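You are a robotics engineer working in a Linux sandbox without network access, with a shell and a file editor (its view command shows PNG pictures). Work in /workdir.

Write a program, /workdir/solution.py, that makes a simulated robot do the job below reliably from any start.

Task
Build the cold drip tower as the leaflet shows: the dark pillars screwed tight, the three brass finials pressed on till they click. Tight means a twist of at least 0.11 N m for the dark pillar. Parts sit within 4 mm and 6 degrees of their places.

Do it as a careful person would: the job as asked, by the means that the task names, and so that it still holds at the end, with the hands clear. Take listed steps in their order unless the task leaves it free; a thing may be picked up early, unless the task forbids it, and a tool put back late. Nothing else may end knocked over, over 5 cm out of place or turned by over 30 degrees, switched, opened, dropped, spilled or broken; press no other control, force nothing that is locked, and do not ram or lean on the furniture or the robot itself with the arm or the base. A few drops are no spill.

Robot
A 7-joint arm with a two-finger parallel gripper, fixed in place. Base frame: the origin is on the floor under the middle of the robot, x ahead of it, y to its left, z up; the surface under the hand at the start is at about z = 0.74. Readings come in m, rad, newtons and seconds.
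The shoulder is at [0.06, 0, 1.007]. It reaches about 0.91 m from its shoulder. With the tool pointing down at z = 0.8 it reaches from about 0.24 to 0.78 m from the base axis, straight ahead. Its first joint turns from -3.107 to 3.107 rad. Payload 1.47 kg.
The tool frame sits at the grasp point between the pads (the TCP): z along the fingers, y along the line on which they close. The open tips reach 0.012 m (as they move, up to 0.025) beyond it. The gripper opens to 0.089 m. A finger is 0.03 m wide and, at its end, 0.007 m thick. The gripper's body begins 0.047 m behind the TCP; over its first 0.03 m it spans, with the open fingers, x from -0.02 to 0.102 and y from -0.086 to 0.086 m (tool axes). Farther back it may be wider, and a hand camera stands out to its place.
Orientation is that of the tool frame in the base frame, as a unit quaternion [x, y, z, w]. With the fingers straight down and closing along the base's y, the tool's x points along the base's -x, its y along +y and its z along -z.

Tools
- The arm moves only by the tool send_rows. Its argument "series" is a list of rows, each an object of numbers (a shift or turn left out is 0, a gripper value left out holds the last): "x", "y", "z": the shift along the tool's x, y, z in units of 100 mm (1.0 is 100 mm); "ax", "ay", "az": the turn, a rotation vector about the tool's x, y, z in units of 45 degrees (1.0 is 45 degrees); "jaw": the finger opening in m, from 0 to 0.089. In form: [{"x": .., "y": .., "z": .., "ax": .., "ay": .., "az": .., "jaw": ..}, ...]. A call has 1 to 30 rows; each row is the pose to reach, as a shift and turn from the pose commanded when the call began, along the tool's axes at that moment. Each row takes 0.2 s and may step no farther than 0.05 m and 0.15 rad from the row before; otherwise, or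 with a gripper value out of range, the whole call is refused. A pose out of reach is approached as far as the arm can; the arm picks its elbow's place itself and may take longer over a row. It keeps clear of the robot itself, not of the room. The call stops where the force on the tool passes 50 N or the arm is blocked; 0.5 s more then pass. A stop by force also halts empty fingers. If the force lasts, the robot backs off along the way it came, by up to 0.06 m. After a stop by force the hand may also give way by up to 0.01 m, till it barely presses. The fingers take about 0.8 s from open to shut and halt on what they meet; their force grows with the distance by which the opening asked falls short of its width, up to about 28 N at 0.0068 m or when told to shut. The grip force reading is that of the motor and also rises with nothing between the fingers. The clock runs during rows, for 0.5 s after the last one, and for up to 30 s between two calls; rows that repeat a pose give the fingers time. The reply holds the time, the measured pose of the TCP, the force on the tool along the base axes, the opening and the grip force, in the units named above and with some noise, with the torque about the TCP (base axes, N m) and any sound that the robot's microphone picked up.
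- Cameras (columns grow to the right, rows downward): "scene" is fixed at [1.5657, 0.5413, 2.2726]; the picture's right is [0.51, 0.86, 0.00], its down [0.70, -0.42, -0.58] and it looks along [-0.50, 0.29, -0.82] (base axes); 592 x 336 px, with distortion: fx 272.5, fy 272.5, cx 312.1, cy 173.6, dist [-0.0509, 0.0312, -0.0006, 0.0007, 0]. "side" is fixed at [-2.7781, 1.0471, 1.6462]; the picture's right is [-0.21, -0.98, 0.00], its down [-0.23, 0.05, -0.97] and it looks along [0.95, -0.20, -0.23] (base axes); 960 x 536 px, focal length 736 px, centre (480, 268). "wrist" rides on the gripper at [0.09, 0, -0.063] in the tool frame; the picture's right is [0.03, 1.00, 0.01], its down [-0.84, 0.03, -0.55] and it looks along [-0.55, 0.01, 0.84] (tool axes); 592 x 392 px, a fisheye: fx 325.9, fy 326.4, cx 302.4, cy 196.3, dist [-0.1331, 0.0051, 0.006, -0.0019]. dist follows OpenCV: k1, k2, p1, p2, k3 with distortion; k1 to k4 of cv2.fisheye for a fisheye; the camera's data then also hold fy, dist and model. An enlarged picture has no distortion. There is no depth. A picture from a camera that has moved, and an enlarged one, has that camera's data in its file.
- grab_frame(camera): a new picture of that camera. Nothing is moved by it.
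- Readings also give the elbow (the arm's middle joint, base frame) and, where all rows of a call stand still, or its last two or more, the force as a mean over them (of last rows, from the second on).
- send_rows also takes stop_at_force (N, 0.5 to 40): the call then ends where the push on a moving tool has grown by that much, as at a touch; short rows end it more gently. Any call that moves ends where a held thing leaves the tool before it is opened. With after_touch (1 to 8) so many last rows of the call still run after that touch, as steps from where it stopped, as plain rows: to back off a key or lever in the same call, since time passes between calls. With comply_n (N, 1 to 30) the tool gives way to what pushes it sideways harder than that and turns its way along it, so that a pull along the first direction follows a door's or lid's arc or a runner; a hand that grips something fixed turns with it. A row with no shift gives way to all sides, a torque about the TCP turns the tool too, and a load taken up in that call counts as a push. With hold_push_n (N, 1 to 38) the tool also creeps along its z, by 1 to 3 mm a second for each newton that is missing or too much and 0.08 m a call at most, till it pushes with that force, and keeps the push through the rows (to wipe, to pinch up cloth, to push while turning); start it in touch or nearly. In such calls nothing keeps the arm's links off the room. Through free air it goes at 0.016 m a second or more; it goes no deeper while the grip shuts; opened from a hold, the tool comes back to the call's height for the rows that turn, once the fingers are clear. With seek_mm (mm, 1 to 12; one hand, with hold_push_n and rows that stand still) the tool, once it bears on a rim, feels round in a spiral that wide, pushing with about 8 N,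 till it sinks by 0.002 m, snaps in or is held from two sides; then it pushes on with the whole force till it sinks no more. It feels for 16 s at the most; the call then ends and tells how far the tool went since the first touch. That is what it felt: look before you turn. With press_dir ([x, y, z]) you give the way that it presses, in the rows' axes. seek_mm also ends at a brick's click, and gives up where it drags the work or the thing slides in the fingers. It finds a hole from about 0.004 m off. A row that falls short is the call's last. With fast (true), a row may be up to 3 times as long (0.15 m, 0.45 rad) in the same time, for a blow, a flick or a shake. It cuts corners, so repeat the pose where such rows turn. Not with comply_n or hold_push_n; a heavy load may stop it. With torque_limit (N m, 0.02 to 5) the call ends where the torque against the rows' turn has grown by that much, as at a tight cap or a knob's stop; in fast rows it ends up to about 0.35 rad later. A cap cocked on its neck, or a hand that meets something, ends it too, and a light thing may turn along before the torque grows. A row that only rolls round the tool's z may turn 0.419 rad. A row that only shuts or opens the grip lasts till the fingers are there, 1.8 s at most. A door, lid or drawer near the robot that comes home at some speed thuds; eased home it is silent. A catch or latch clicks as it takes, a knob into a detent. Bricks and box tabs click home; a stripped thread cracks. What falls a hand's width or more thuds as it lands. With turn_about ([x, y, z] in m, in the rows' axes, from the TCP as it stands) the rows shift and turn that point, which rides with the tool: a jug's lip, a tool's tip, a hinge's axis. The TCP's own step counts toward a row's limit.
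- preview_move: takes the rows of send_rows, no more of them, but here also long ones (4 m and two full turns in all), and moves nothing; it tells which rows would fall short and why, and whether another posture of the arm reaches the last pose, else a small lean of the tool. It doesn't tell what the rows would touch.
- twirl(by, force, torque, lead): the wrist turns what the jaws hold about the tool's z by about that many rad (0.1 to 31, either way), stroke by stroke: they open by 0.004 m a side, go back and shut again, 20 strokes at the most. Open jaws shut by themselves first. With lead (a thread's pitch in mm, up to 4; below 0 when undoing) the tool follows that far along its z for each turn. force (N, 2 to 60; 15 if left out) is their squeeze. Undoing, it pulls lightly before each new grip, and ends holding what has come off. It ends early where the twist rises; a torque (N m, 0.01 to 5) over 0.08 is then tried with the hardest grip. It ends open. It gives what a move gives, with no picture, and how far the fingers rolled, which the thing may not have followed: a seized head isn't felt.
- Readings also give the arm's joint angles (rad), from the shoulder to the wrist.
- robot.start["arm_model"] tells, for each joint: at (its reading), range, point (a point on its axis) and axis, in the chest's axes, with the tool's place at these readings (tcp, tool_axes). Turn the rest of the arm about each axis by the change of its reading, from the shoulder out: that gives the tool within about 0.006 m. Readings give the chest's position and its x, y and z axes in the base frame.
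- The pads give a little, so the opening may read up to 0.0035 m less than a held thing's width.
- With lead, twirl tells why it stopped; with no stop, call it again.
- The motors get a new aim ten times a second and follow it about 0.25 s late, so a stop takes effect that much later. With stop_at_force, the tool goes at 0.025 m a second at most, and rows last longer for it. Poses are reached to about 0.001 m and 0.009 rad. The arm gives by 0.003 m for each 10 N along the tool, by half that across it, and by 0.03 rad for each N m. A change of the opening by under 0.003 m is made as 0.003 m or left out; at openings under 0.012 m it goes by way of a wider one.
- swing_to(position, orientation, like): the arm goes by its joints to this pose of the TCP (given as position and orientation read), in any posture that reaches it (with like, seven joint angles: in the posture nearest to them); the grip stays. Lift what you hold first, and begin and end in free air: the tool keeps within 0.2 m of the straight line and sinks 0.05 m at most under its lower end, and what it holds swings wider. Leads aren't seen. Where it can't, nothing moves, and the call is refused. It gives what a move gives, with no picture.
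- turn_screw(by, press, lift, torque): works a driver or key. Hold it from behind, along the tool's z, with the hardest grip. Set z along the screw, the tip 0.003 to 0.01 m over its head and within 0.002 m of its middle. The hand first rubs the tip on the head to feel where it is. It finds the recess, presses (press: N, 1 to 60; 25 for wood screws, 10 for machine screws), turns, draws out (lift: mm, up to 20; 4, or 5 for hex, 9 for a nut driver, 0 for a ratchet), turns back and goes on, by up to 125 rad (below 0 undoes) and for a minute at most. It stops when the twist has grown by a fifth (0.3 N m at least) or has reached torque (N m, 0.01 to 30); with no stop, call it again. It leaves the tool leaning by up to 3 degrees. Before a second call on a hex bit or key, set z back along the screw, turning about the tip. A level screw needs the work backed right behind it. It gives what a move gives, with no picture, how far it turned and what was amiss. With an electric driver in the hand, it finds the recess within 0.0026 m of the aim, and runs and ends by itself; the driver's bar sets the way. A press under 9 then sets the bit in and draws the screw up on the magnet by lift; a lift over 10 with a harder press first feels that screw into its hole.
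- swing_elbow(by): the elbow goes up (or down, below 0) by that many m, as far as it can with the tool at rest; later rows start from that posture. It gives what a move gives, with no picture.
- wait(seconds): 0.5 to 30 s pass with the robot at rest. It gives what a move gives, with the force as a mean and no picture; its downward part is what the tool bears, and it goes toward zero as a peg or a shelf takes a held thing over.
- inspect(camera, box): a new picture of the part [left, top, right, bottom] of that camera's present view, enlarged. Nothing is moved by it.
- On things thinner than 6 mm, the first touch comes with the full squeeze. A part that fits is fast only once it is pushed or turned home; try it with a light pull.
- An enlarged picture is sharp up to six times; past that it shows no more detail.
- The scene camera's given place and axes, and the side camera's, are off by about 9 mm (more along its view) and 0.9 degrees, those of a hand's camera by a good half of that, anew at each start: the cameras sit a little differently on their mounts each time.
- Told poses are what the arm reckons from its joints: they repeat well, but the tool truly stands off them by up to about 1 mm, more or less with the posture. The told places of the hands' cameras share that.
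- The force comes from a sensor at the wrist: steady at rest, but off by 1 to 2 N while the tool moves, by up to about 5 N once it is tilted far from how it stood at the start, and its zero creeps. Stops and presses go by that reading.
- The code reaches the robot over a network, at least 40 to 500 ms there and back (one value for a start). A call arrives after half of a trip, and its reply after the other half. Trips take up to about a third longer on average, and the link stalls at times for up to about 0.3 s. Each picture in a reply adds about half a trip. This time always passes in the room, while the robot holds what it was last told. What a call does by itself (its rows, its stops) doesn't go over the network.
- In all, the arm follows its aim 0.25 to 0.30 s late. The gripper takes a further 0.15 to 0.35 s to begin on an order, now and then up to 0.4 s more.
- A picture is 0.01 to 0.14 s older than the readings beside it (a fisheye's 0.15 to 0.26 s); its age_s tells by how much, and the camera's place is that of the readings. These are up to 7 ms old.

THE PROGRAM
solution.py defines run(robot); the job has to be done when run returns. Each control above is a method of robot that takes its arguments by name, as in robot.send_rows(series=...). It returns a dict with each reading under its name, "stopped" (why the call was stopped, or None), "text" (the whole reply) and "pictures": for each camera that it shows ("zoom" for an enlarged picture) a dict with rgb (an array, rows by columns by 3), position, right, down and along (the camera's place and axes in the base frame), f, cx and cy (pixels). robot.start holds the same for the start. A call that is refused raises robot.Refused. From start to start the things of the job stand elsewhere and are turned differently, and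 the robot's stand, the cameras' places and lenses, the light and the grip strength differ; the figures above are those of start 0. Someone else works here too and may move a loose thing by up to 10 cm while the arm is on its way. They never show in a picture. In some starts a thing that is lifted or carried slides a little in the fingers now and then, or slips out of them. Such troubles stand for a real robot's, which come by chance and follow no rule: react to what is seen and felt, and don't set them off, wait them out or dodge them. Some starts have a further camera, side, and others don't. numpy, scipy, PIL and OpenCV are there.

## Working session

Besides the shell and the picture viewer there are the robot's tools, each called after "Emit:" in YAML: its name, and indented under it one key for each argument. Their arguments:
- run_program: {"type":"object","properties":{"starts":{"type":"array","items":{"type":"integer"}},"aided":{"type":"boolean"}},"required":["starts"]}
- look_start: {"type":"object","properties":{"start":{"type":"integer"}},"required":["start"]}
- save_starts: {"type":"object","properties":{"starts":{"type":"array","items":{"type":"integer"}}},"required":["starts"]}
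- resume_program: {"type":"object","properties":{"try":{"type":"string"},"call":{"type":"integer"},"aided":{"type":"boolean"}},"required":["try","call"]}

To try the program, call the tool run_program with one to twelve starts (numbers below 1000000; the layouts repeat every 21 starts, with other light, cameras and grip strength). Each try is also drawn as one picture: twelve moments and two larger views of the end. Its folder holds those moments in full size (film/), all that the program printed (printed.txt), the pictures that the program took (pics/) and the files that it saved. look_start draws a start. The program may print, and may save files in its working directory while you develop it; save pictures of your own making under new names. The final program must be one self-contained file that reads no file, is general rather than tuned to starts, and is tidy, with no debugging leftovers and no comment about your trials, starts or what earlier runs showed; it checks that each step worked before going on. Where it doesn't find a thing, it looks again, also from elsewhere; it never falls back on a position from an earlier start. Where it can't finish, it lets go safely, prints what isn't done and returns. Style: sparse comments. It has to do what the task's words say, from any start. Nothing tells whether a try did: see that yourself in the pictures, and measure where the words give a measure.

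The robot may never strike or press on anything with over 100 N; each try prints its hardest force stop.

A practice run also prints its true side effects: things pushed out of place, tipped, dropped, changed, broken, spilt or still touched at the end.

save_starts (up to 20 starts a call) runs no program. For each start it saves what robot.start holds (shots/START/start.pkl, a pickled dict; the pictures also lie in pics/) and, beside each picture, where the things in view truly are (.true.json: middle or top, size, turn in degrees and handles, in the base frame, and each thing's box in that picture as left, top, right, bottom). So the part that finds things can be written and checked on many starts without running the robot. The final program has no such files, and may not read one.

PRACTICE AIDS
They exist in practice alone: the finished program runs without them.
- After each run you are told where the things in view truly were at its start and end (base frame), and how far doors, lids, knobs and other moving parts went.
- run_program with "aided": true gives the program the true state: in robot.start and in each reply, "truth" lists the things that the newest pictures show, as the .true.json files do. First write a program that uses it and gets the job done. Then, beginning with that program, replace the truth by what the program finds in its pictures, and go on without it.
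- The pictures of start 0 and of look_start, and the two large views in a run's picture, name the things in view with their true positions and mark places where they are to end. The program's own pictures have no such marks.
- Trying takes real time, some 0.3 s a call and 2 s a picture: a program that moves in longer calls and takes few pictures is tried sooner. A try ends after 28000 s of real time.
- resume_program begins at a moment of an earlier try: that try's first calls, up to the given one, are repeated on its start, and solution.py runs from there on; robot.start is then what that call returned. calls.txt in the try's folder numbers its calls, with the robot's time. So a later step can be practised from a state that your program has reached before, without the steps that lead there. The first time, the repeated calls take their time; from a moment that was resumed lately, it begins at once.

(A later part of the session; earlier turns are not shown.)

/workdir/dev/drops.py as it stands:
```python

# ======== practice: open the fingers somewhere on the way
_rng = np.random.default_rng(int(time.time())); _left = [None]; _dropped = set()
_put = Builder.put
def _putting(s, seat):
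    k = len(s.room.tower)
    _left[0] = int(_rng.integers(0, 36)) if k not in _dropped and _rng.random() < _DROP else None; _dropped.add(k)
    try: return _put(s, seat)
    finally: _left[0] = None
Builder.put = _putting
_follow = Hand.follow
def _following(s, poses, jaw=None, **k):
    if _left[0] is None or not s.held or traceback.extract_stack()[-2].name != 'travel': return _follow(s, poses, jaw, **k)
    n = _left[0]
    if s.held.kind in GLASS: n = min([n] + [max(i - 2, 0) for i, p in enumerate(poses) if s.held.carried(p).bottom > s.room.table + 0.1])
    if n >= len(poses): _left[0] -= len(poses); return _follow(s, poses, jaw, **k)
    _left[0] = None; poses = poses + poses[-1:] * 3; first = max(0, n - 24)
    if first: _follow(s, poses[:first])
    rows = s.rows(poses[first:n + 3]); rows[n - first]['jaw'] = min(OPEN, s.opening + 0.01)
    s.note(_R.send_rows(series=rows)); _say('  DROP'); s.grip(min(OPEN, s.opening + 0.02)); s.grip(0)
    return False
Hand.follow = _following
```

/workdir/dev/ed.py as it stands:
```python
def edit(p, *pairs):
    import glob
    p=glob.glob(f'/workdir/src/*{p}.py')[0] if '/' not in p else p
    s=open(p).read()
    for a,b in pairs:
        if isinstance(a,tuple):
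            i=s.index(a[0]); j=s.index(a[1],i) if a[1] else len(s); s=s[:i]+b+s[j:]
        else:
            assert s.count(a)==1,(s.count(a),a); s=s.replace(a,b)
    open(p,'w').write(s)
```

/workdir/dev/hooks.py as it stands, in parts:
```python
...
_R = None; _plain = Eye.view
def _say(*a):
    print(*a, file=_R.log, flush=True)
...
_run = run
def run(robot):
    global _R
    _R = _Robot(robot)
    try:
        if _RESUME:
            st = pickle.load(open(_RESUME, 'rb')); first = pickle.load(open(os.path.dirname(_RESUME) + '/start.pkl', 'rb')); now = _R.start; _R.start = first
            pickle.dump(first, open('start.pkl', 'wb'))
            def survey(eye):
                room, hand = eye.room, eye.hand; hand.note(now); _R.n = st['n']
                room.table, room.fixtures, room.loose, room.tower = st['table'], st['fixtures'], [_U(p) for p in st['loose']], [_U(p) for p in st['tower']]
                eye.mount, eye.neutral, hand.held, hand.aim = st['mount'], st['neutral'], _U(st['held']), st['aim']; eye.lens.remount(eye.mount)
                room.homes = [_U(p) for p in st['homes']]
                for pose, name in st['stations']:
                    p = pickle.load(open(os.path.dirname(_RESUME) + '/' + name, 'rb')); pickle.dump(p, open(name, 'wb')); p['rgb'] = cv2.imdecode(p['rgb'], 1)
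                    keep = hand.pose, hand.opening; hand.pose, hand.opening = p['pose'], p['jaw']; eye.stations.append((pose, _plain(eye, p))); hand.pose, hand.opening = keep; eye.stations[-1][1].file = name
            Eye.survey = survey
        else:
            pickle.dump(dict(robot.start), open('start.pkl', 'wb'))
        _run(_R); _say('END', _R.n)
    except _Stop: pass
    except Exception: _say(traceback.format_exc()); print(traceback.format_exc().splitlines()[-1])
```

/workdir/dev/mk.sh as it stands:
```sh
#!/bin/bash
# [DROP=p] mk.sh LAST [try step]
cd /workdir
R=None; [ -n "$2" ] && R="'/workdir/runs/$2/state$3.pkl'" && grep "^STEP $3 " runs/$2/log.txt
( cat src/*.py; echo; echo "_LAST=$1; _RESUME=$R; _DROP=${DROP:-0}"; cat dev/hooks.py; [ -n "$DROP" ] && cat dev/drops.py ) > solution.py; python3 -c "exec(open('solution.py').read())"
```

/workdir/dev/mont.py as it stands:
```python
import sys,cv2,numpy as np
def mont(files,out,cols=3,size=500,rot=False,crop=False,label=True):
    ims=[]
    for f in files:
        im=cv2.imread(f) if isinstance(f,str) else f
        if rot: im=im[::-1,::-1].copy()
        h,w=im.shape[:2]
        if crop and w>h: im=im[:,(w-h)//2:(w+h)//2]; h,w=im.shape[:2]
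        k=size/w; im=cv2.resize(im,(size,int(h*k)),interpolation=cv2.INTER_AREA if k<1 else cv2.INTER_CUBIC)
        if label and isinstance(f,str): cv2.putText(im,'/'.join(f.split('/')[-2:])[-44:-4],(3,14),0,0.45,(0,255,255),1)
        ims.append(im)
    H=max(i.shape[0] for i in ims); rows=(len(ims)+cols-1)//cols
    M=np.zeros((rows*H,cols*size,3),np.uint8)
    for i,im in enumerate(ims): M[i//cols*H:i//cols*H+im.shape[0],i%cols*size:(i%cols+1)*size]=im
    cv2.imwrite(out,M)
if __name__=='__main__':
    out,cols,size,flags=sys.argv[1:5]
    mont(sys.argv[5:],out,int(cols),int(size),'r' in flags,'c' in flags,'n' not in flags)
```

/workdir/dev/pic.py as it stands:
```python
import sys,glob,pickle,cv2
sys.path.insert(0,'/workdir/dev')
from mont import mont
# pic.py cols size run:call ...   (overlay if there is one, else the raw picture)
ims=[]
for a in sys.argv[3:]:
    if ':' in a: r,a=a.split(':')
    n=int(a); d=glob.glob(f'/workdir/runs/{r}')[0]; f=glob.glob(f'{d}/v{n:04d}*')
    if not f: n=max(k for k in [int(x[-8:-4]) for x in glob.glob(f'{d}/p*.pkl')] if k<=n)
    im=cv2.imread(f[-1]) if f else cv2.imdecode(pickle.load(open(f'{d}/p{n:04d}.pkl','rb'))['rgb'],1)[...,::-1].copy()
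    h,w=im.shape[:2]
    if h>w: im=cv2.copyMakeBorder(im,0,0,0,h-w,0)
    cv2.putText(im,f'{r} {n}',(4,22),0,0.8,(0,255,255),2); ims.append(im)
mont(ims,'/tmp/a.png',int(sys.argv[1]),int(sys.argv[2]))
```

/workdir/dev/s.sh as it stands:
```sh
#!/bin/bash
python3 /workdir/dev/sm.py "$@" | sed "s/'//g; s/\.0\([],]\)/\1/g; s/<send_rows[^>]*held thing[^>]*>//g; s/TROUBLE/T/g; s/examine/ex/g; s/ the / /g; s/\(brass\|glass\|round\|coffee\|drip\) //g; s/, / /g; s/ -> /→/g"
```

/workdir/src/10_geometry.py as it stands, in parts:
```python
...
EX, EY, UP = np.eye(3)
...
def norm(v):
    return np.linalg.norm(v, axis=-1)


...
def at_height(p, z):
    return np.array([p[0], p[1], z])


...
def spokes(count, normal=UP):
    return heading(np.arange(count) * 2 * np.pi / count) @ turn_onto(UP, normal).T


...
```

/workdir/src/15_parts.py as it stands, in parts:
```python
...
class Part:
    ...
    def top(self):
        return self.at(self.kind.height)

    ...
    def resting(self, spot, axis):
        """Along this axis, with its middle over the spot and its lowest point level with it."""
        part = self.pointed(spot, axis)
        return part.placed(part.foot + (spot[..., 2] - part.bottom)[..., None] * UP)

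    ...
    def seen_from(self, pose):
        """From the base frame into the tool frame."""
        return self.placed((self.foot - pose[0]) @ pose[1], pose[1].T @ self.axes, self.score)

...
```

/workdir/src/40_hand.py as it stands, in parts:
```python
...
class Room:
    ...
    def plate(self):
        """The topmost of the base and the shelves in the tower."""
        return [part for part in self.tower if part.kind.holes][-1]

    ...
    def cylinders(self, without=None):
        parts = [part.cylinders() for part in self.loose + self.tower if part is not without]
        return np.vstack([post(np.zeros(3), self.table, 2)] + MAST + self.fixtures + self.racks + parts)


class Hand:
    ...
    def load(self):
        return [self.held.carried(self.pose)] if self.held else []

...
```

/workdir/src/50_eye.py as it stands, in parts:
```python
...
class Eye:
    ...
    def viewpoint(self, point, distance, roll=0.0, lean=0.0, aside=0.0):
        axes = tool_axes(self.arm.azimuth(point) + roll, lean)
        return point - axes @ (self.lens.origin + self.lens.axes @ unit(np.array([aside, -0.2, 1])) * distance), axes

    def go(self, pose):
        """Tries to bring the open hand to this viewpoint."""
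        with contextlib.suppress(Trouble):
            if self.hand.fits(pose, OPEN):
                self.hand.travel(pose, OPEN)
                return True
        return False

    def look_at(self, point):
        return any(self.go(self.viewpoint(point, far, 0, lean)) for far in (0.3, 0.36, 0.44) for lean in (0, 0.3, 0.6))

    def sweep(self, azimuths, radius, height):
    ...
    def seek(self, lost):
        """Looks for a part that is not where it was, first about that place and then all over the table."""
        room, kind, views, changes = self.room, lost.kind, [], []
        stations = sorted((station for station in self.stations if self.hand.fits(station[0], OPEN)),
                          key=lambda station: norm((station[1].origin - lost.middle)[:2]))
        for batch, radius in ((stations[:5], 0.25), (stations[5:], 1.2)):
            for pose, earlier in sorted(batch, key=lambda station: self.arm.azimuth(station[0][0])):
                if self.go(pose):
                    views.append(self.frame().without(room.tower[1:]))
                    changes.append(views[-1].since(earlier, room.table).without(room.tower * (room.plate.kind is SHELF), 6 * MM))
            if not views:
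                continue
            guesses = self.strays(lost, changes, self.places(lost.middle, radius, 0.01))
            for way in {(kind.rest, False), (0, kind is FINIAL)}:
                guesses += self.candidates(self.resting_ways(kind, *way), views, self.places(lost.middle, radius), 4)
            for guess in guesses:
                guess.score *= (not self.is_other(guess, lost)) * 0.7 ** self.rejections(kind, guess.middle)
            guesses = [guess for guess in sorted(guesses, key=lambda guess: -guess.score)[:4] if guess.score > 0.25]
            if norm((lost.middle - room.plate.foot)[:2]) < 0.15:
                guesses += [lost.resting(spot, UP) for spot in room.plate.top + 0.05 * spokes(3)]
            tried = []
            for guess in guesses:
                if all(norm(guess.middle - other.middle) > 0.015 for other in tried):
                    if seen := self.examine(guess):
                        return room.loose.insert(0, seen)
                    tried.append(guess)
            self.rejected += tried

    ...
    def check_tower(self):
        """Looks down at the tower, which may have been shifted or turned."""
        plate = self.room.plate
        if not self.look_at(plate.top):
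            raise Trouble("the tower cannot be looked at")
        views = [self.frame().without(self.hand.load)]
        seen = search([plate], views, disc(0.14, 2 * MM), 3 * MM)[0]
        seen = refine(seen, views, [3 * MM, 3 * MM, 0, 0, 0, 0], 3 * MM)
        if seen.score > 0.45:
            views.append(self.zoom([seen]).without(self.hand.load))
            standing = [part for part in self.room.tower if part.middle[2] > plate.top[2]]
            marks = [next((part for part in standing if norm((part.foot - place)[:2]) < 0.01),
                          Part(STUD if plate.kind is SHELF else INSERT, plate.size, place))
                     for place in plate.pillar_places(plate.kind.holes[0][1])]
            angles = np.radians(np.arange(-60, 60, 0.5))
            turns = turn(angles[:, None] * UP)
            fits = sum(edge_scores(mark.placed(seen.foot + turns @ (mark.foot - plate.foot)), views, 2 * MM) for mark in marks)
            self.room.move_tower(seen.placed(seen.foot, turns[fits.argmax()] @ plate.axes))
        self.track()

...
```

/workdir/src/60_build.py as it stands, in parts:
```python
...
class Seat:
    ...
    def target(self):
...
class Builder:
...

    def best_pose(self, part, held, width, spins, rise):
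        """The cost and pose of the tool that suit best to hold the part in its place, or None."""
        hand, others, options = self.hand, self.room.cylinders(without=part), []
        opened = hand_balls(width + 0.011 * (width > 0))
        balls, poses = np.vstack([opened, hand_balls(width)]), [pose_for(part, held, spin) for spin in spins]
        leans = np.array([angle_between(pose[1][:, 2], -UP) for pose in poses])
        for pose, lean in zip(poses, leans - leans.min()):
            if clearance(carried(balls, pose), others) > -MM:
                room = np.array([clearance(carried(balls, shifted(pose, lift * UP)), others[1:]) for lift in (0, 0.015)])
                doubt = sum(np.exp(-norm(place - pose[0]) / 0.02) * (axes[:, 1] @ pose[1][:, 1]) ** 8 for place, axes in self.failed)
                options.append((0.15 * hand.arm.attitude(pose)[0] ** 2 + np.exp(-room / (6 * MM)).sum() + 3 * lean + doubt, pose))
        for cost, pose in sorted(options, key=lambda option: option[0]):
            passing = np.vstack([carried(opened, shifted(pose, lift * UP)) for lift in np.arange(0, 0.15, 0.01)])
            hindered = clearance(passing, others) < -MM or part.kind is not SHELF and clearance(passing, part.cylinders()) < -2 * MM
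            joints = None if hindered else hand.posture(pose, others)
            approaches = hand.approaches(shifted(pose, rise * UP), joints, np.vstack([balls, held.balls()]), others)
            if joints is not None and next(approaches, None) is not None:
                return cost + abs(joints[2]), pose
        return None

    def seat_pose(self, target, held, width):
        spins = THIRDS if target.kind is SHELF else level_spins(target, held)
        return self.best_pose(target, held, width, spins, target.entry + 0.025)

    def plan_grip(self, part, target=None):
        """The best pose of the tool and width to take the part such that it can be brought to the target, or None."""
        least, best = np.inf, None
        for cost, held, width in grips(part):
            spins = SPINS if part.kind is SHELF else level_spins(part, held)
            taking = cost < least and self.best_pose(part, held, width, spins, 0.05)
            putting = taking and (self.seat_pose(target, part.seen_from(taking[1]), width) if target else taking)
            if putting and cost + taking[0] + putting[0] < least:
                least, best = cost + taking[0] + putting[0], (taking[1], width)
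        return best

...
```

```bash
cd /workdir && cat dev/t_glass.py | head -30; cat runs/035_start43/printed.txt | head -30; cat dev/sm.py; grep -n "STEP [67] " -A40 runs/035_start43/log.txt | grep -v '^[0-9]*.#' | cut -c1-200 | head -40
```

```text
exec(open('/workdir/dev/rp.py').read())
import re
def truth(run):
    s=int(re.search(r'start(\d+)',run)[1])%21; T=[]
    for g in glob.glob(f'/workdir/shots/{s}/pics/*.true.json')+glob.glob(f'/workdir/shots/{s+21}/pics/*.true.json'):
        d=json.load(open(g)); T+=d if isinstance(d,list) else d['things']
    return T
if __name__=='__main__':
  ims=[]
  for a in sys.argv[1:]:
    run,kind=a.split(':'); kind=globals()[kind]; b=builder(run,1,True); views=[v for _,v in b.eye.stations]
    c=np.array(next(t['centre'] for t in truth(run) if t['name']==kind.name)); p=Part(kind,b.room.tower[0].size,at_height(c,b.room.table))
    print(a,'edge',edge_scores(p[None],views,2*MM),edge_scores(p[None],views,4*MM),'tint',tint_scores(p[None],views,b.eye.neutral),b.eye.neutral)
    for v in nearest(views,p.middle):
        u=(v.project(p.middle)*3).astype(int)+150; im=np.pad(draw(v,[p],3),((150,150),(150,150),(0,0))); ims.append(im[max(u[1]-140,0):u[1]+140,max(u[0]-140,0):u[0]+140])
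  mont(ims,'/tmp/a.png',4,280)
The tower is built.
import sys,glob,re
# compact summary of logs: one token group per step
for r in sys.argv[1:]:
  for d in sorted(glob.glob(f'/workdir/runs/{r}*')):
    out=[]
    try: L=open(d+'/log.txt').read().split('\n')
    except FileNotFoundError: continue
    for l in L:
        w=l.replace("'",'').replace('(',' ').replace(', ',' ').split()
        if not w or l[0]=='#': continue
        if w[0]=='STEP': out.append(f'|{w[1]}'+(w[2] if w[3]=='pillar' else w[w.index("after")-1])[:3])
        elif w[0]=='confirm': out.append('c'+w[3].lstrip('0') if w[3]=='None' or float(w[3])<0.7 else '')
        elif w[0]=='held':
            mv=max(abs(x) for x in eval(w[6])); out.append(f'h{w[1]}:{w[3]}/{mv}' if float(w[3])<0.7 or mv>2.5 else '')
        elif w[0]=='measure':
            mv=max(abs(x) for x in eval(w[7])); out.append(f'm{w[1]}{w[2][:3]}:{w[3][0]}{w[4]}/{mv}' if (w[3]=='False' and w[2]!='cup') or 0<float(w[4])<0.6 or mv>2.2 else '')
        elif w[0]=='lowered': out.append(str(eval(w[3])[2]))
        elif w[0]=='twirl':
            m=re.search(r'rolled: (\S+)',l); out.append('tw'+(f'{float(m[1]):.1f}' if m else '?')+('!' if 'torque asked' in l else '['+l.split('stopped:')[1]+']' if 'stopped' in l else ''))
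        elif w[0]=='swing_to': out.append('U')
        elif w[0]=='cal': out.append('s'+w[-1])
        elif w[0]=='stock': out.append('stock')
        elif w[0]=='preview': out.append('P'+w[1] if 'short by' in l else '')
        elif w[0]=='send_rows' and 'heard' in l: out.append(l.split('heard: ')[1][:30]+'@'+(w[2] if w[2][0]!='[' else '#'+w[1]))
        elif w[0] in('examine','grasp','SLIP','DROP','TROUBLE','END','send_rows') or re.match(r'\S*(Error|Trouble|Refused)',l): out.append('<'+l.strip()[:110]+'>')
    print(d.split('/')[-1],' '.join(o for o in out if o),'\n')
238:STEP 6 glass tube after call 245 cpu 86
241-  confirm 248 tube (0.89, '[647.1,-222.9,780.9]', 'moved', '[-1.9,-0.0,0.0]', 'axis', '[0.0,-0.0,1.0]')
251-  held 258 tube 0.94 foot moved [0.1,-0.3,6.6] turned [-0.001,-0.004,-0.0]
253-  measure 260 shelf True 0.83 [531.6,182.9,868.8] moved [-0.1,-0.1,0.0] axis [0.0,0.0] spin 29.3
257-  lowered 263 True [0.0,0.4,9.2] F [0.1,-0.2,-0.5]
259-  lowered 264 True [0.0,-0.1,0.2] F [0.2,-0.1,0.5]
266-  measure 271 tube True 0.93 [531.8,183.1,866.9] moved [-0.1,0.0,0.0] axis [0.0,0.0] spin 40.0
267:STEP 7 coffee basket after call 271 cpu 88
271-  confirm 275 basket (0.96, '[373.0,145.7,773.8]', 'moved', '[0.6,-1.0,-0.0]', 'axis', '[0.0,0.0,1.0]')
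281-  held 285 basket 0.91 foot moved [-2.6,-0.6,7.3] turned [-0.001,-0.022,0.0]
283-  measure 287 shelf True 0.79 [531.7,183.0,868.8] moved [0.1,0.1,0.0] axis [0.0,0.0] spin 29.3
285-  measure 289 tube True 0.93 [532.2,183.2,866.9] moved [0.3,0.1,0.0] axis [0.0,0.0] spin 40.0
290-  lowered 293 True [0.6,-0.5,-0.6] F [0.6,-0.4,-0.2]
297-  measure 300 basket True 0.9 [533.1,182.9,890.5] moved [0.6,0.0,0.0] axis [0.0,0.0] spin -49.8
298-STEP 8 pale pillar after call 300 cpu 91
301-  confirm 303 pale (0.82, '[694.1,63.1,830.3]', 'moved', '[-0.1,-0.1,0.0]', 'axis', '[0.0,-0.0,1.0]')
```

```bash
cd /workdir && python3 - <<'E'
exec(open('dev/ed.py').read())
edit('eye',
('''    def look_at(self, point):
        return any(self.go(self.viewpoint(point, far, 0, lean)) for far in (0.3, 0.36, 0.44) for lean in (0, 0.3, 0.6))
''','''    def look_at(self, point, distances=(0.3, 0.36, 0.44)):
        return any(self.go(self.viewpoint(point, far, 0, lean)) for far in distances for lean in (0, 0.3, 0.6))
'''),
('''        if not self.look_at(plate.top):''','''        if not self.look_at(plate.top, (0.35, 0.3, 0.44)):'''),
('''                guesses += [lost.resting(spot, UP) for spot in room.plate.top + 0.05 * spokes(3)]
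''','''                crown = at_height(room.plate.top, max(part.top[2] for part in room.tower) - 0.025)
                guesses = [lost.resting(crown, UP)] * bool(crown[2] > room.plate.top[2]) + guesses
                guesses += [lost.resting(spot, UP) for spot in room.plate.top + 0.05 * spokes(3)]
'''))
edit('dev/hooks.py',("_run(_R); _say('END', _R.n)\n","_run(_R); _say('END', _R.n); pickle.dump(_R.grab_frame(camera='scene').get('truth'), open('end.pkl', 'wb'))\n"))
E
dev/mk.sh 20 035_start53 5; grep -n "^206\|^207" runs/035_start53/calls.txt | cut -c1-150; python3 -c "
import json,glob
d=json.load(open(glob.glob('/workdir/shots/0/pics/*scene.true.json')[0])); d=d if isinstance(d,list) else d['things']
for t in d[:6]: print(t)"
```

```text
STEP 5 round shelf after call 206 cpu 79
206:206 547.6 s inspect
207:207 548.9 s send_rows
{'name': 'tower base', 'centre': [0.337, 0.348, 0.757], 'size': [0.17, 0.17, 0.033], 'yaw': -113.0, 'tilt': 0, 'foot_top_z': [0.74, 0.773], 'box': [177, 174, 204, 198]}
{'name': 'glass carafe', 'centre': [-0.123, 0.547, 0.784], 'size': [0.068, 0.068, 0.087], 'yaw': 74.0, 'tilt': 0, 'foot_top_z': [0.74, 0.827], 'box': [192, 123, 203, 136]}
{'name': 'round shelf', 'centre': [0.09, 0.398, 0.759], 'size': [0.155, 0.155, 0.009], 'yaw': -10.0, 'tilt': 0, 'foot_top_z': [0.754, 0.764], 'box': [176, 149, 198, 167]}
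{'name': 'round shelf', 'centre': [0.239, 0.595, 0.759], 'size': [0.155, 0.155, 0.009], 'yaw': 16.0, 'tilt': 0, 'foot_top_z': [0.754, 0.764], 'box': [209, 152, 231, 169]}
{'name': 'glass tube', 'centre': [0.435, 0.212, 0.78], 'size': [0.053, 0.053, 0.08], 'yaw': 79.0, 'tilt': 0, 'foot_top_z': [0.74, 0.82], 'box': [166, 198, 179, 210]}
{'name': 'coffee basket', 'centre': [0.553, 0.114, 0.773], 'size': [0.053, 0.053, 0.066], 'yaw': -125.0, 'tilt': 0, 'foot_top_z': [0.74, 0.806], 'box': [155, 220, 168, 232]}
```

Emit:
resume_program:
  try: "035_start53"
  call: 206
  aided: true

```text
start 53: the program ran to its end; ended at 1518 s after 591 calls; force stops 0; side effects: none; picture: runs/036_start53/film.png
truly, at the start (base frame, m): tower base middle [0.566, -0.137, 0.754], turned 113.0 degrees; glass carafe middle [0.361, -0.426, 0.785], turned 58.0 degrees; round shelf middle [0.411, 0.156, 0.755], turned 75.0 degrees; round shelf middle [0.597, 0.115, 0.754], turned -52.0 degrees; glass tube middle [0.362, 0.373, 0.781], turned 6.0 degrees; coffee basket middle [0.341, -0.054, 0.773], turned 6.0 degrees; pale pillar middle [0.633, -0.305, 0.837], turned -41.0 degrees; pale pillar middle [0.63, -0.347, 0.837], turned 69.0 degrees; pale pillar middle [0.597, -0.412, 0.837], turned -106.0 degrees; brass drip cup middle [0.537, -0.499, 0.788], turned 101.0 degrees; glass globe middle [0.369, -0.222, 0.791], turned -5.0 degrees; globe cover middle [0.467, 0.306, 0.753], turned -98.0 degrees; dark pillar middle [0.567, -0.286, 0.822], turned 32.0 degrees; dark pillar middle [0.549, -0.347, 0.822], turned 71.0 degrees; dark pillar middle [0.53, -0.408, 0.822], turned 38.0 degrees; brass finial middle [0.709, 0.369, 0.746], turned 158.0 degrees
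truly, at the end (base frame, m): tower base middle [0.566, -0.138, 0.754], turned 112.0 degrees; glass carafe middle [0.567, -0.139, 0.815], turned 126.0 degrees; round shelf middle [0.411, 0.156, 0.755], turned 75.0 degrees; round shelf middle [0.59, -0.135, 0.908], turned -112.0 degrees; glass tube middle [0.362, 0.373, 0.781], turned 6.0 degrees; coffee basket middle [0.341, -0.054, 0.773], turned 6.0 degrees; pale pillar middle [0.633, -0.305, 0.838], turned -41.0 degrees; pale pillar middle [0.63, -0.347, 0.838], turned 69.0 degrees; pale pillar middle [0.597, -0.412, 0.838], turned -106.0 degrees; brass drip cup middle [0.537, -0.499, 0.788], turned 101.0 degrees; glass globe middle [0.369, -0.222, 0.791], turned -5.0 degrees; globe cover middle [0.467, 0.306, 0.753], turned -98.0 degrees; dark pillar middle [0.576, -0.068, 0.83], turned 20.0 degrees; dark pillar middle [0.501, -0.164, 0.83], turned 149.0 degrees; dark pillar middle [0.622, -0.181, 0.83], turned 73.0 degrees; brass finial middle [0.709, 0.369, 0.746], turned 158.0 degrees
Stopped: the round shelf had to be laid anew. Not done: round shelf, glass tube, coffee basket, pale pillar, pale pillar, pale pillar, round shelf, brass finial, brass finial, brass finial, brass drip cup, glass globe, globe cover.
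```

```bash
cd /workdir && grep -v '^#' runs/036_start53/log.txt | cut -c1-200 | head -70
```

```text
STEP 5 round shelf after call 206 cpu 1
  measure 210 dark True 0.91 [575.2,-69.2,754.9] moved [-0.9,-1.1,0.0] axis [-0.0,0.002] spin -29.9
  measure 212 dark True 0.86 [500.6,-166.0,755.0] moved [-0.2,-0.2,0.0] axis [-0.001,0.001] spin 60.0
  measure 214 dark True 0.95 [621.6,-182.2,754.9] moved [-0.6,-1.0,0.0] axis [-0.001,-0.0] spin 20.2
  confirm 218 shelf (0.99, '[596.8,114.9,754.2]', 'moved', '[-1.0,0.2,-1.8]', 'axis', '[-0.071,-0.12,0.99]')
  send_rows 225  [-0.3,-0.3,0.2] stopped in row 16: the held thing left the tool; the commanded pose is now the measured one
  TROUBLE 225 the round shelf slipped from the fingers
  SLIP 225 shelf h 249 d 8 w 0
  measure 234 base True 0.58 [566.2,-138.8,735.7] moved [-0.1,-0.5,0.0] axis [0.0,0.0] spin 82.7
  strays 249 [(0.22, '[578.0,-90.0,811.0]', 25), (0.23, '[761.0,-12.0,781.0]', 20), (0.18, '[528.0,-61.0,799.0]', 24), (0.19, '[527.0,-62.0,809.0]', 30), (0.19, '[583.0,-88.0,805.0]', 30), (0.14, '[60
  examine 261 shelf (0.0, '[566.0,-139.0,886.0]', 0) -> (0.88, '[582.0,-125.0,908.0]', 14) 
  seek 261 done
  measure 264 dark False 0.25 [575.0,-69.7,754.9] moved [0.0,0.0,0.0] axis [-0.0,0.002] spin -29.9
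  measure 266 dark False 0.43 [500.5,-166.5,755.0] moved [0.0,0.0,0.0] axis [-0.001,0.001] spin 60.0
  measure 268 dark False 0.12 [621.5,-182.6,754.9] moved [0.0,0.0,0.0] axis [-0.001,-0.0] spin 20.2
  examine 280 shelf (0.88, '[582.0,-125.0,908.0]', 14) -> (0.89, '[582.0,-125.0,908.0]', 14) 
  grasp 280 shelf lean 0.25 pitch -0.00 w 71
  TROUBLE 288 what looked like the round shelf does not come up
  measure 297 base True 0.56 [566.2,-138.8,735.7] moved [0.1,0.0,0.0] axis [0.0,0.0] spin 82.7
  strays 312 [(0.24, '[586.0,-102.0,796.0]', 19), (0.2, '[572.0,-97.0,773.0]', 17), (0.23, '[761.0,-12.0,780.0]', 27), (0.19, '[529.0,-64.0,810.0]', 29), (0.19, '[529.0,-62.0,803.0]', 27), (0.15, '[51
  examine 324 shelf (0.0, '[566.0,-139.0,886.0]', 0) -> (0.89, '[582.0,-126.0,908.0]', 14) 
  seek 324 done
  measure 327 dark False 0.24 [575.1,-69.7,754.9] moved [0.0,0.0,0.0] axis [-0.0,0.002] spin -29.9
  measure 329 dark False 0.49 [500.5,-166.4,755.0] moved [0.0,0.0,0.0] axis [-0.001,0.001] spin 60.0
  measure 331 dark False 0.14 [621.5,-182.6,754.9] moved [0.0,0.0,0.0] axis [-0.001,-0.0] spin 20.2
  examine 343 shelf (0.89, '[582.0,-126.0,908.0]', 14) -> (0.9, '[582.0,-126.0,908.0]', 14) 
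  grasp 343 shelf lean 0.25 pitch 0.00 w 71
  held 351 shelf 0.9 foot moved [0.0,0.0,0.0] turned [0.0,0.0,0.0]
  lowered 353 True [0.3,1.0,9.5] F [1.3,0.5,-1.4]
  lowered 354 True [2.2,1.3,4.6] F [3.2,1.0,-0.6]
  TROUBLE 356 the round shelf had to be laid anew
  measure 364 base True 0.58 [566.3,-138.8,735.7] moved [0.0,-0.1,0.0] axis [0.0,0.0] spin 82.7
  measure 367 dark False 0.22 [575.1,-69.8,754.9] moved [0.0,0.0,0.0] axis [-0.0,0.002] spin -29.9
  measure 369 dark True 0.61 [500.2,-165.6,755.0] moved [-0.3,0.9,0.0] axis [-0.001,0.001] spin 60.0
  measure 371 dark False 0.18 [621.5,-182.7,754.9] moved [0.0,0.0,0.0] axis [-0.001,-0.0] spin 20.2
  examine 383 shelf (0.0, '[582.0,-126.0,908.0]', 14) -> (0.89, '[586.0,-125.0,909.0]', 19) 
  grasp 383 shelf lean 0.35 pitch -0.00 w 71
  held 391 shelf 0.89 foot moved [1.0,0.3,0.8] turned [-0.002,0.037,0.01]
  lowered 393 True [0.9,0.7,0.5] F [0.3,-0.1,0.8]
  TROUBLE 395 the round shelf had to be laid anew
  measure 403 base True 0.61 [566.2,-138.7,735.7] moved [-0.1,0.1,0.0] axis [0.0,0.0] spin 82.7
  measure 406 dark False 0.24 [575.0,-69.6,754.9] moved [0.0,0.0,0.0] axis [-0.0,0.002] spin -29.9
  measure 408 dark True 0.6 [500.4,-165.7,755.0] moved [-0.1,0.7,0.0] axis [-0.001,0.001] spin 60.0
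  measure 410 dark False 0.15 [621.4,-182.6,754.9] moved [0.0,0.0,0.0] axis [-0.001,-0.0] spin 20.2
  examine 422 shelf (0.0, '[586.0,-125.0,909.0]', 20) -> (0.89, '[587.0,-126.0,909.0]', 19) 
  grasp 422 shelf lean 0.35 pitch 0.00 w 71
  held 430 shelf 0.87 foot moved [0.6,0.1,0.1] turned [-0.001,0.005,-0.012]
  lowered 435 True [0.5,0.6,0.2] F [2.3,0.3,0.3]
  TROUBLE 437 the round shelf had to be laid anew
  measure 445 base True 0.58 [566.2,-138.8,735.7] moved [0.1,-0.1,0.0] axis [0.0,0.0] spin 82.7
  measure 448 dark False 0.22 [575.1,-69.7,754.9] moved [0.0,0.0,0.0] axis [-0.0,0.002] spin -29.9
  measure 450 dark True 0.59 [500.5,-165.8,755.0] moved [-0.0,0.7,0.0] axis [-0.001,0.002] spin 60.0
  measure 452 dark False 0.16 [621.5,-182.6,754.9] moved [0.0,0.0,0.0] axis [-0.001,-0.0] spin 20.2
  examine 464 shelf (0.0, '[587.0,-126.0,909.0]', 19) -> (0.9, '[587.0,-127.0,909.0]', 19) 
  grasp 464 shelf lean 0.34 pitch -0.00 w 71
  held 472 shelf 0.96 foot moved [0.5,-0.2,1.3] turned [-0.0,0.008,0.002]
  lowered 474 True [0.3,0.4,-0.5] F [0.2,-0.2,0.7]
  TROUBLE 476 the round shelf had to be laid anew
  measure 485 base True 0.6 [566.1,-138.8,735.7] moved [-0.1,0.0,0.0] axis [0.0,0.0] spin 82.7
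  measure 488 dark False 0.25 [574.9,-69.7,754.9] moved [0.0,0.0,0.0] axis [-0.0,0.002] spin -29.9
  measure 490 dark True 0.64 [500.6,-165.6,755.0] moved [0.2,0.9,0.0] axis [-0.001,0.001] spin 60.0
  measure 492 dark False 0.15 [621.4,-182.6,754.9] moved [0.0,0.0,0.0] axis [-0.001,-0.0] spin 20.2
  examine 504 shelf (0.0, '[587.0,-127.0,909.0]', 19) -> (0.9, '[587.0,-128.0,909.0]', 19) 
  grasp 504 shelf lean 0.35 pitch -0.00 w 71
  held 512 shelf 0.97 foot moved [-0.1,0.2,0.0] turned [-0.0,-0.006,-0.014]
  lowered 514 True [0.7,0.5,0.1] F [0.3,-0.1,0.9]
  TROUBLE 516 the round shelf had to be laid anew
  measure 524 base True 0.58 [566.2,-138.8,735.7] moved [0.1,-0.1,0.0] axis [0.0,0.0] spin 82.7
  measure 527 dark False 0.24 [575.1,-69.8,754.9] moved [0.0,0.0,0.0] axis [-0.0,0.002] spin -29.9
  measure 529 dark True 0.64 [500.3,-165.8,755.0] moved [-0.2,0.7,0.0] axis [-0.001,0.001] spin 60.0
```

```bash
cd /workdir && python3 - <<'E'
exec(open('dev/ed.py').read())
edit('build',
('''    def best_pose(self, part, held, width, spins, rise):
        """The cost and pose of the tool that suit best to hold the part in its place, or None."""
        hand, others, options = self.hand, self.room.cylinders(without=part), []
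''','''    def best_pose(self, part, held, width, spins, rise, origin=None):
        """The cost and pose of the tool that suit best to hold the part in its place, or None."""
        hand, others, options = self.hand, self.room.cylinders(without=origin or part), []
'''),
('''    def seat_pose(self, target, held, width):''','''    def seat_pose(self, target, held, width, origin=None):'''),
('''spins, target.entry + 0.025)''','''spins, target.entry + 0.025, origin)'''),
('''self.seat_pose(target, part.seen_from(taking[1]), width) if target''','''self.seat_pose(target, part.seen_from(taking[1]), width, part) if target'''))
E
cat > dev/end.py <<'E'
import sys,glob,pickle,numpy as np
for r in sys.argv[1:]:
  for d in sorted(glob.glob(f'/workdir/runs/{r}*/end.pkl')):
    T=pickle.load(open(d,'rb'))
    if not T: continue
    T=T if isinstance(T,list) else T.get('things',T)
    c=lambda n:[np.array(t['centre'])*1e3 for t in T if t['name']==n]
    b=c('tower base')
    if not b: print(d,'no base'); continue
    b=b[0]; a=np.arctan2(b[1],b[0]-60); R=np.array([[np.cos(a),-np.sin(a)],[np.sin(a),np.cos(a)]])
    print(d.split('/')[-2],' '.join(n.split()[-1]+''.join(str(np.round((x-b)[:2]@R,1).tolist()).replace(' ','') for x in c(n)) for n in ('glass carafe','round shelf','glass tube','coffee basket','brass drip cup','glass globe','globe cover')))
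E
dev/mk.sh 20 035_start53 5
```

```text
STEP 5 round shelf after call 206 cpu 79
```

Emit:
resume_program:
  try: "035_start53"
  call: 206
  aided: true

```text
start 53: the program ran to its end; ended at 1222 s after 391 calls; force stops 0; side effects: none; picture: runs/037_start53/film.png
truly, at the start (base frame, m): tower base middle [0.566, -0.137, 0.754], turned 113.0 degrees; glass carafe middle [0.361, -0.426, 0.785], turned 58.0 degrees; round shelf middle [0.411, 0.156, 0.755], turned 75.0 degrees; round shelf middle [0.597, 0.115, 0.754], turned -52.0 degrees; glass tube middle [0.362, 0.373, 0.781], turned 6.0 degrees; coffee basket middle [0.341, -0.054, 0.773], turned 6.0 degrees; pale pillar middle [0.633, -0.305, 0.837], turned -41.0 degrees; pale pillar middle [0.63, -0.347, 0.837], turned 69.0 degrees; pale pillar middle [0.597, -0.412, 0.837], turned -106.0 degrees; brass drip cup middle [0.537, -0.499, 0.788], turned 101.0 degrees; glass globe middle [0.369, -0.222, 0.791], turned -5.0 degrees; globe cover middle [0.467, 0.306, 0.753], turned -98.0 degrees; dark pillar middle [0.567, -0.286, 0.822], turned 32.0 degrees; dark pillar middle [0.549, -0.347, 0.822], turned 71.0 degrees; dark pillar middle [0.53, -0.408, 0.822], turned 38.0 degrees; brass finial middle [0.709, 0.369, 0.746], turned 158.0 degrees
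truly, at the end (base frame, m): tower base middle [0.566, -0.138, 0.754], turned 112.0 degrees; glass carafe middle [0.567, -0.139, 0.815], turned 126.0 degrees; round shelf middle [0.567, -0.139, 1.035], turned -8.0 degrees; round shelf middle [0.566, -0.138, 0.886], turned -128.0 degrees; glass tube middle [0.567, -0.14, 0.924], turned -65.0 degrees; coffee basket middle [0.568, -0.141, 0.943], turned -14.0 degrees; pale pillar middle [0.501, -0.165, 0.972], turned -31.0 degrees; pale pillar middle [0.576, -0.068, 0.972], turned 149.0 degrees; pale pillar middle [0.622, -0.181, 0.972], turned -66.0 degrees; brass drip cup middle [0.568, -0.139, 1.031], turned 121.0 degrees; glass globe middle [0.568, -0.14, 1.099], turned 16.0 degrees; globe cover middle [0.569, -0.14, 1.163], turned -157.0 degrees; dark pillar middle [0.576, -0.068, 0.83], turned 21.0 degrees; dark pillar middle [0.501, -0.164, 0.83], turned 150.0 degrees; dark pillar middle [0.622, -0.181, 0.83], turned 73.0 degrees; brass finial middle [0.501, -0.165, 1.054], turned -167.0 degrees
The tower is built.
```

```bash
cd /workdir && python3 dev/end.py 037; dev/s.sh 037; python3 -c "
import pickle
T=pickle.load(open('runs/037_start53/end.pkl','rb'))
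for t in T: print(t['name'],t['centre'],t.get('tilt'),t.get('foot_top_z'), {k:v for k,v in t.items() if k not in ('name','centre','size','yaw','tilt','foot_top_z','box')})"
```

```text
037_start53 carafe[1.2,-0.7] shelf[1.2,-0.7][0.0,0.0] tube[1.5,-1.7] basket[2.7,-2.4] cup[2.2,-0.4] globe[2.5,-1.4] cover[3.4,-1.1]
037_start53 |5she 0.7 |6tub 0.5 |7bas 0.1 |8pal 0.7 |9pal 0.1 |10pal -0.5 |11she h391:0.66/8.8 -0.2 |12fin 0.7 snap@28 |13fin 2.0 snap@28 |14fin <grasp 472 finial lean 0.30 pitch 1.80 w 20> 1.4 snap@28 |15cup 0.8 |16glo 0.2 |17cov 0.9 <END 596> 

tower base [0.566, -0.138, 0.754] 0 [0.736, 0.773] {}
glass carafe [0.567, -0.139, 0.815] 0 [0.766, 0.864] {}
round shelf [0.567, -0.139, 1.035] 0 [1.03, 1.041] {}
round shelf [0.566, -0.138, 0.886] 0 [0.881, 0.891] {}
glass tube [0.567, -0.14, 0.924] 0 [0.879, 0.969] {}
coffee basket [0.568, -0.141, 0.943] 0 [0.905, 0.98] {}
pale pillar [0.501, -0.165, 0.972] 0 [0.891, 1.052] {}
pale pillar [0.576, -0.068, 0.972] 0 [0.891, 1.052] {}
pale pillar [0.622, -0.181, 0.972] 0 [0.891, 1.053] {}
brass drip cup [0.568, -0.139, 1.031] 0 [1.004, 1.058] {}
glass globe [0.568, -0.14, 1.099] 0 [1.044, 1.154] {}
globe cover [0.569, -0.14, 1.163] 0 [1.145, 1.18] {}
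dark pillar [0.576, -0.068, 0.83] 0 [0.755, 0.905] {}
dark pillar [0.501, -0.164, 0.83] 0 [0.755, 0.905] {}
dark pillar [0.622, -0.181, 0.83] 0 [0.755, 0.905] {}
brass finial [0.501, -0.165, 1.054] 0 [1.041, 1.067] {}
```

```bash
cd /workdir && grep -v '^#' runs/037_start53/log.txt | grep -v "pale\|finial\|dark\|send_rows" | cut -c1-150
```

```text
STEP 5 round shelf after call 206 cpu 1
  confirm 218 shelf (0.97, '[596.7,114.9,754.6]', 'moved', '[-1.1,0.1,-1.4]', 'axis', '[-0.071,-0.12,0.99]')
  held 227 shelf 0.91 foot moved [0.2,-0.1,-0.0] turned [-0.002,0.001,0.002]
  lowered 229 True [0.4,0.2,0.7] F [0.1,0.6,1.0]
  measure 235 shelf True 0.83 [566.1,-139.4,880.8] moved [-0.2,-0.6,0.0] axis [0.0,-0.0] spin -37.2
STEP 6 glass tube after call 235 cpu 3
  confirm 239 tube (0.88, '[360.6,373.0,781.1]', 'moved', '[-1.9,1.2,0.0]', 'axis', '[0.0,0.0,1.0]')
  held 249 tube 0.92 foot moved [-0.1,0.0,-0.3] turned [-0.001,-0.006,0.0]
  measure 251 shelf True 0.93 [566.1,-139.7,880.8] moved [0.0,-0.3,0.0] axis [0.0,-0.0] spin -37.5
  lowered 256 True [0.3,-0.2,0.5] F [-0.2,0.0,0.7]
  measure 263 tube True 0.9 [566.1,-140.2,878.7] moved [-0.2,-0.2,0.0] axis [0.0,-0.0] spin -70.0
STEP 7 coffee basket after call 263 cpu 5
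  confirm 268 basket (0.95, '[340.6,-54.7,773.1]', 'moved', '[0.8,0.6,0.0]', 'axis', '[0.001,-0.0,1.0]')
  held 278 basket 0.86 foot moved [-0.9,-0.3,0.4] turned [-0.001,-0.012,-0.0]
  measure 280 shelf True 0.84 [566.3,-140.1,880.8] moved [0.2,-0.4,0.0] axis [0.0,-0.0] spin -37.9
  measure 282 tube True 0.93 [566.1,-140.5,878.7] moved [-0.2,0.1,0.0] axis [0.0,-0.0] spin -70.4
  lowered 285 True [0.8,-0.0,0.1] F [-0.4,0.1,0.5]
  measure 292 basket True 0.89 [567.1,-141.3,905.4] moved [0.1,-0.9,0.0] axis [0.0,-0.0] spin -20.0
  measure 307 shelf True 0.84 [565.9,-140.3,880.8] moved [-0.4,-0.2,0.0] axis [0.0,0.0] spin -37.7
  lowered 310 True [-0.0,0.3,0.7] F [-0.4,0.8,0.5]
  measure 335 shelf True 0.84 [566.2,-140.0,880.8] moved [0.3,0.3,0.0] axis [0.0,0.0] spin -38.2
  lowered 337 True [-0.1,0.7,0.1] F [-0.4,0.3,0.4]
  measure 360 shelf True 0.92 [566.0,-140.0,880.8] moved [-0.2,0.0,0.0] axis [0.0,0.0] spin -37.5
  lowered 362 True [0.4,0.3,-0.5] F [-0.2,0.7,0.4]
STEP 11 round shelf after call 369 cpu 13
  confirm 381 shelf (0.99, '[411.6,154.7,755.7]', 'moved', '[-0.4,0.1,-0.2]', 'axis', '[-0.001,0.004,1.0]')
  held 391 shelf 0.66 foot moved [-0.5,0.4,8.8] turned [0.002,0.005,0.002]
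  lowered 393 True [0.1,-0.6,-0.2] F [-0.3,0.3,0.0]
  measure 400 shelf True 0.92 [566.0,-140.0,1030.2] moved [0.5,-0.1,0.0] axis [0.0,0.0] spin -38.2
  measure 417 shelf True 0.83 [565.4,-138.8,1030.2] moved [-0.6,1.2,0.0] axis [0.0,0.0] spin -37.9
  lowered 419 True [0.5,0.5,0.7] F [-1.4,-0.4,0.8]
  measure 451 shelf True 0.72 [566.6,-138.3,1030.2] moved [1.2,0.5,0.0] axis [0.0,0.0] spin -37.2
  lowered 453 True [0.4,-0.1,2.0] F [1.6,0.1,2.0]
  measure 485 shelf True 0.88 [566.2,-137.5,1030.2] moved [-0.4,0.8,0.0] axis [0.0,0.0] spin -37.4
  lowered 487 True [0.9,0.6,1.4] F [0.1,0.1,1.1]
STEP 15 brass drip cup after call 509 cpu 27
  confirm 516 cup (0.83, '[535.5,-498.6,787.5]', 'moved', '[-1.8,1.5,0.0]', 'axis', '[0.0,-0.0,1.0]')
  held 526 cup 0.89 foot moved [-0.4,-0.5,-0.5] turned [-0.0,-0.007,-0.0]
  measure 528 shelf True 0.94 [566.5,-139.0,1030.2] moved [0.3,-1.5,0.0] axis [0.0,0.0] spin -37.4
  lowered 533 True [0.2,0.4,0.8] F [0.0,0.0,-1.9]
  measure 540 cup True 0.89 [566.6,-139.5,1004.6] moved [-0.4,-0.8,0.0] axis [0.0,-0.0] spin 20.1
STEP 16 glass globe after call 540 cpu 30
  confirm 544 globe (0.88, '[368.7,-222.2,790.7]', 'moved', '[0.3,0.4,0.0]', 'axis', '[-0.0,0.0,1.0]')
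  held 555 globe 0.94 foot moved [-0.6,0.0,0.2] turned [-0.001,-0.006,-0.0]
  measure 557 shelf True 0.87 [566.8,-140.2,1030.2] moved [0.3,-1.2,0.0] axis [0.0,0.0] spin -37.4
  lowered 560 True [0.1,-0.0,0.2] F [-0.2,0.3,-1.8]
  measure 567 globe True 0.87 [567.4,-140.3,1044.0] moved [0.6,0.1,0.0] axis [0.0,-0.0] spin 20.1
STEP 17 globe cover after call 567 cpu 33
  confirm 571 cover (0.93, '[467.4,305.7,753.4]', 'moved', '[-1.1,0.5,0.0]', 'axis', '[0.0,0.0,1.0]')
  held 582 cover 0.98 foot moved [-0.3,-0.1,-0.6] turned [-0.0,0.007,0.0]
  measure 584 shelf True 0.94 [567.2,-140.2,1030.2] moved [0.4,-0.1,0.0] axis [0.0,0.0] spin -37.4
  measure 586 globe True 0.86 [567.4,-140.5,1044.0] moved [-0.4,-0.2,0.0] axis [0.0,-0.0] spin 20.1
  lowered 588 True [0.7,0.1,0.9] F [0.3,0.0,0.5]
  measure 595 cover True 0.96 [568.0,-140.6,1145.4] moved [-0.1,-0.1,0.0] axis [-0.0,0.0] spin -60.0
END 596
```

```bash
cd /workdir && cat > dev/t_bias.py <<'E'
import sys,glob,pickle,re,numpy as np
np.set_printoptions(suppress=True,linewidth=200,precision=1)
for r in sys.argv[1:]:
  for d in sorted(glob.glob(f'/workdir/runs/{r}*')):
    L=open(d+'/log.txt').read().split('\n'); step=0; M={1:[],2:[]}; low=[]; held=[]; own={}
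    if not any(l.startswith('STEP 17') for l in L): continue
    for l in L:
        w=l.split()
        if l.startswith('STEP'): step=int(w[1])
        if l.startswith('  measure') and w[3]=='True':
            p=pickle.load(open(f'{d}/p{int(w[1]):04d}.pkl','rb')); f=np.array(eval(w[5])); c=np.array(p['position'])*1e3-f
            if w[2]=='shelf': M[1 if step<11 else 2].append((step,f[:2],c))
            u=p['pose'][1][:2,0]; u=u/np.linalg.norm(u)
            if w[2]=={6:'tube',7:'basket',15:'cup',16:'globe',17:'cover'}.get(step): own[w[2]]=round(float(np.array(eval(w[7]))[:2]@u),1)
        if l.startswith('  held') and step in (6,7,15,16,17): held.append(eval(w[6])[0])
    out=[]
    for k in (1,2):
        f=np.array([m[1] for m in M[k]]); c=np.array([m[2][:2]/np.linalg.norm(m[2][:2]) for m in M[k]]); n=len(f)
        A=np.c_[np.tile(np.eye(2),(n,1)),c.ravel(),(c[:,::-1]*[-1,1]).ravel()]; x=np.linalg.lstsq(A,f.ravel(),rcond=None)[0]
        out.append(f'{x[2:]} res {np.std(A@x-f.ravel()):.1f} spread {1-np.linalg.norm(c.mean(0)):.2f}')
    print(d.split('/')[-1],*out,'held',held,list(own.values()))
E
python3 dev/t_bias.py 03
```

```text
030_start14 [0.1 0. ] res 0.2 spread 0.12 [0.1 0.4] res 0.3 spread 0.34 held [-0.9, -1.0, -1.6, 0.7, 0.1] [0.2, 0.3, 0.1, -0.9, -0.6]
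031_start1 [ 0.8 -0.2] res 0.3 spread 0.28 [0.8 0.1] res 0.3 spread 0.21 held [-0.4, 0.2, -0.0, 0.4, -1.4, -0.3, -0.6, 0.6] [-0.6, 0.7, -0.4, 0.4, 0.0]
032_start44 [ 0.4 -0.1] res 0.2 spread 0.16 [ 0.1 -0.4] res 0.2 spread 0.48 held [-0.3, -0.7, -1.1, -0.6, -0.7] [0.2, 0.2, -0.5, 0.5, -0.2]
032_start57 [0.  0.1] res 0.2 spread 0.17 [ 0.5 -0.4] res 0.3 spread 0.54 held [-0.5, -0.8, -0.1, -0.0, -0.9] [-0.1, 0.7, -0.0, -0.4, 0.0]
032_start58 [0.1 0.1] res 0.2 spread 0.13 [-0.  -0.1] res 0.3 spread 0.66 held [-0.7, -1.0, -0.7, 0.6, -0.8] [-0.3, 0.5, 0.1, -0.7, -0.1]Traceback (most recent call last):
  File "/workdir/dev/t_bias.py", line 5, in <module>
    L=open(d+'/log.txt').read().split('\n'); step=0; M={1:[],2:[]}; low=[]; held=[]; own={}
      ~~~~^^^^^^^^^^^^^^
FileNotFoundError: [Errno 2] No such file or directory: '/workdir/runs/033_start48/log.txt'
```

```bash
cd /workdir && python3 dev/t_bias.py 034 035 037; python3 dev/pic.py 3 480 037_start53:249 280 278 282 292 582
```

```text
034_start20 [0. 0.] res 0.1 spread 0.07 [-0.1 -0.5] res 0.3 spread 0.65 held [-0.0, -1.3, -0.2, 0.6, -0.1] [-0.1, -0.9, 0.0, -0.9, -0.4]
034_start42 [ 0.4 -0.1] res 0.1 spread 0.08 [ 0.3 -0. ] res 0.2 spread 0.60 held [-0.0, 0.1, -0.6, 0.1, -0.0] [0.4, nan, 0.3, -0.5, -0.1]
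034_start48 [ 0.4 -0.1] res 0.2 spread 0.07 [ 0.5 -0. ] res 0.2 spread 0.56 held [-0.1, -1.5, -0.5, -0.2, -0.2] [-0.2, -0.4, -0.7, 0.4, -0.3]
035_start30 [ 0.6 -0.5] res 0.2 spread 0.10 [-0.1 -0.4] res 0.2 spread 0.73 held [-0.1, -0.7, -0.3, 0.5, -0.8] [-0.2, 0.3, -0.9, -0.4, -0.4]
035_start43 [0.  0.3] res 0.2 spread 0.12 [ 0.5 -0.3] res 0.3 spread 0.56 held [0.1, -2.6, 0.7, 0.6, -0.4] [-0.1, 0.6, -0.9, -0.6, 0.7]
035_start45 [ 0.2 -0.2] res 0.3 spread 0.16 [ 0.5 -0.1] res 0.2 spread 0.54 held [0.1, -1.2, -0.0, 0.8, -0.3] [0.1, 0.4, -0.0, -0.9, 0.2]
035_start46 [0.2 0.1] res 0.3 spread 0.16 [0.1 0.4] res 0.4 spread 0.61 held [-0.6, -1.0, 0.1, -0.4, -3.8] [0.3, -0.2, -0.7, 0.2, 1.4]
035_start47 [ 0.3 -0.5] res 0.2 spread 0.09 [ 0.2 -0.1] res 0.2 spread 0.56 held [0.4, -1.5, -0.6, 0.2, 0.2] [-0.3, -0.2, -0.4, -0.0, -1.8]
035_start51 [ 0.2 -0.2] res 0.2 spread 0.07 [1.1 0. ] res 0.3 spread 0.72 held [-0.3, -1.1, -0.2, -0.2, -0.8] [0.5, 0.8, -0.3, -0.4, -0.8]
035_start60 [ 0.3 -0.2] res 0.2 spread 0.17 [0.5 0.1] res 0.3 spread 0.42 held [-0.6, -1.0, -0.5, -1.6, -0.8] [0.3, -0.3, 0.2, 0.2, -0.5]
037_start53 [ 0.  -0.1] res 0.2 spread 0.12 [ 0.3 -1. ] res 0.4 spread 0.58 held [-0.1, -0.9, -0.4, -0.6, -0.3] [-0.1, 0.4, -0.1, 0.5, -0.1]/workdir/dev/t_bias.py:13: RuntimeWarning: invalid value encountered in divide
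  u=p['pose'][1][:2,0]; u=u/np.linalg.norm(u)
```

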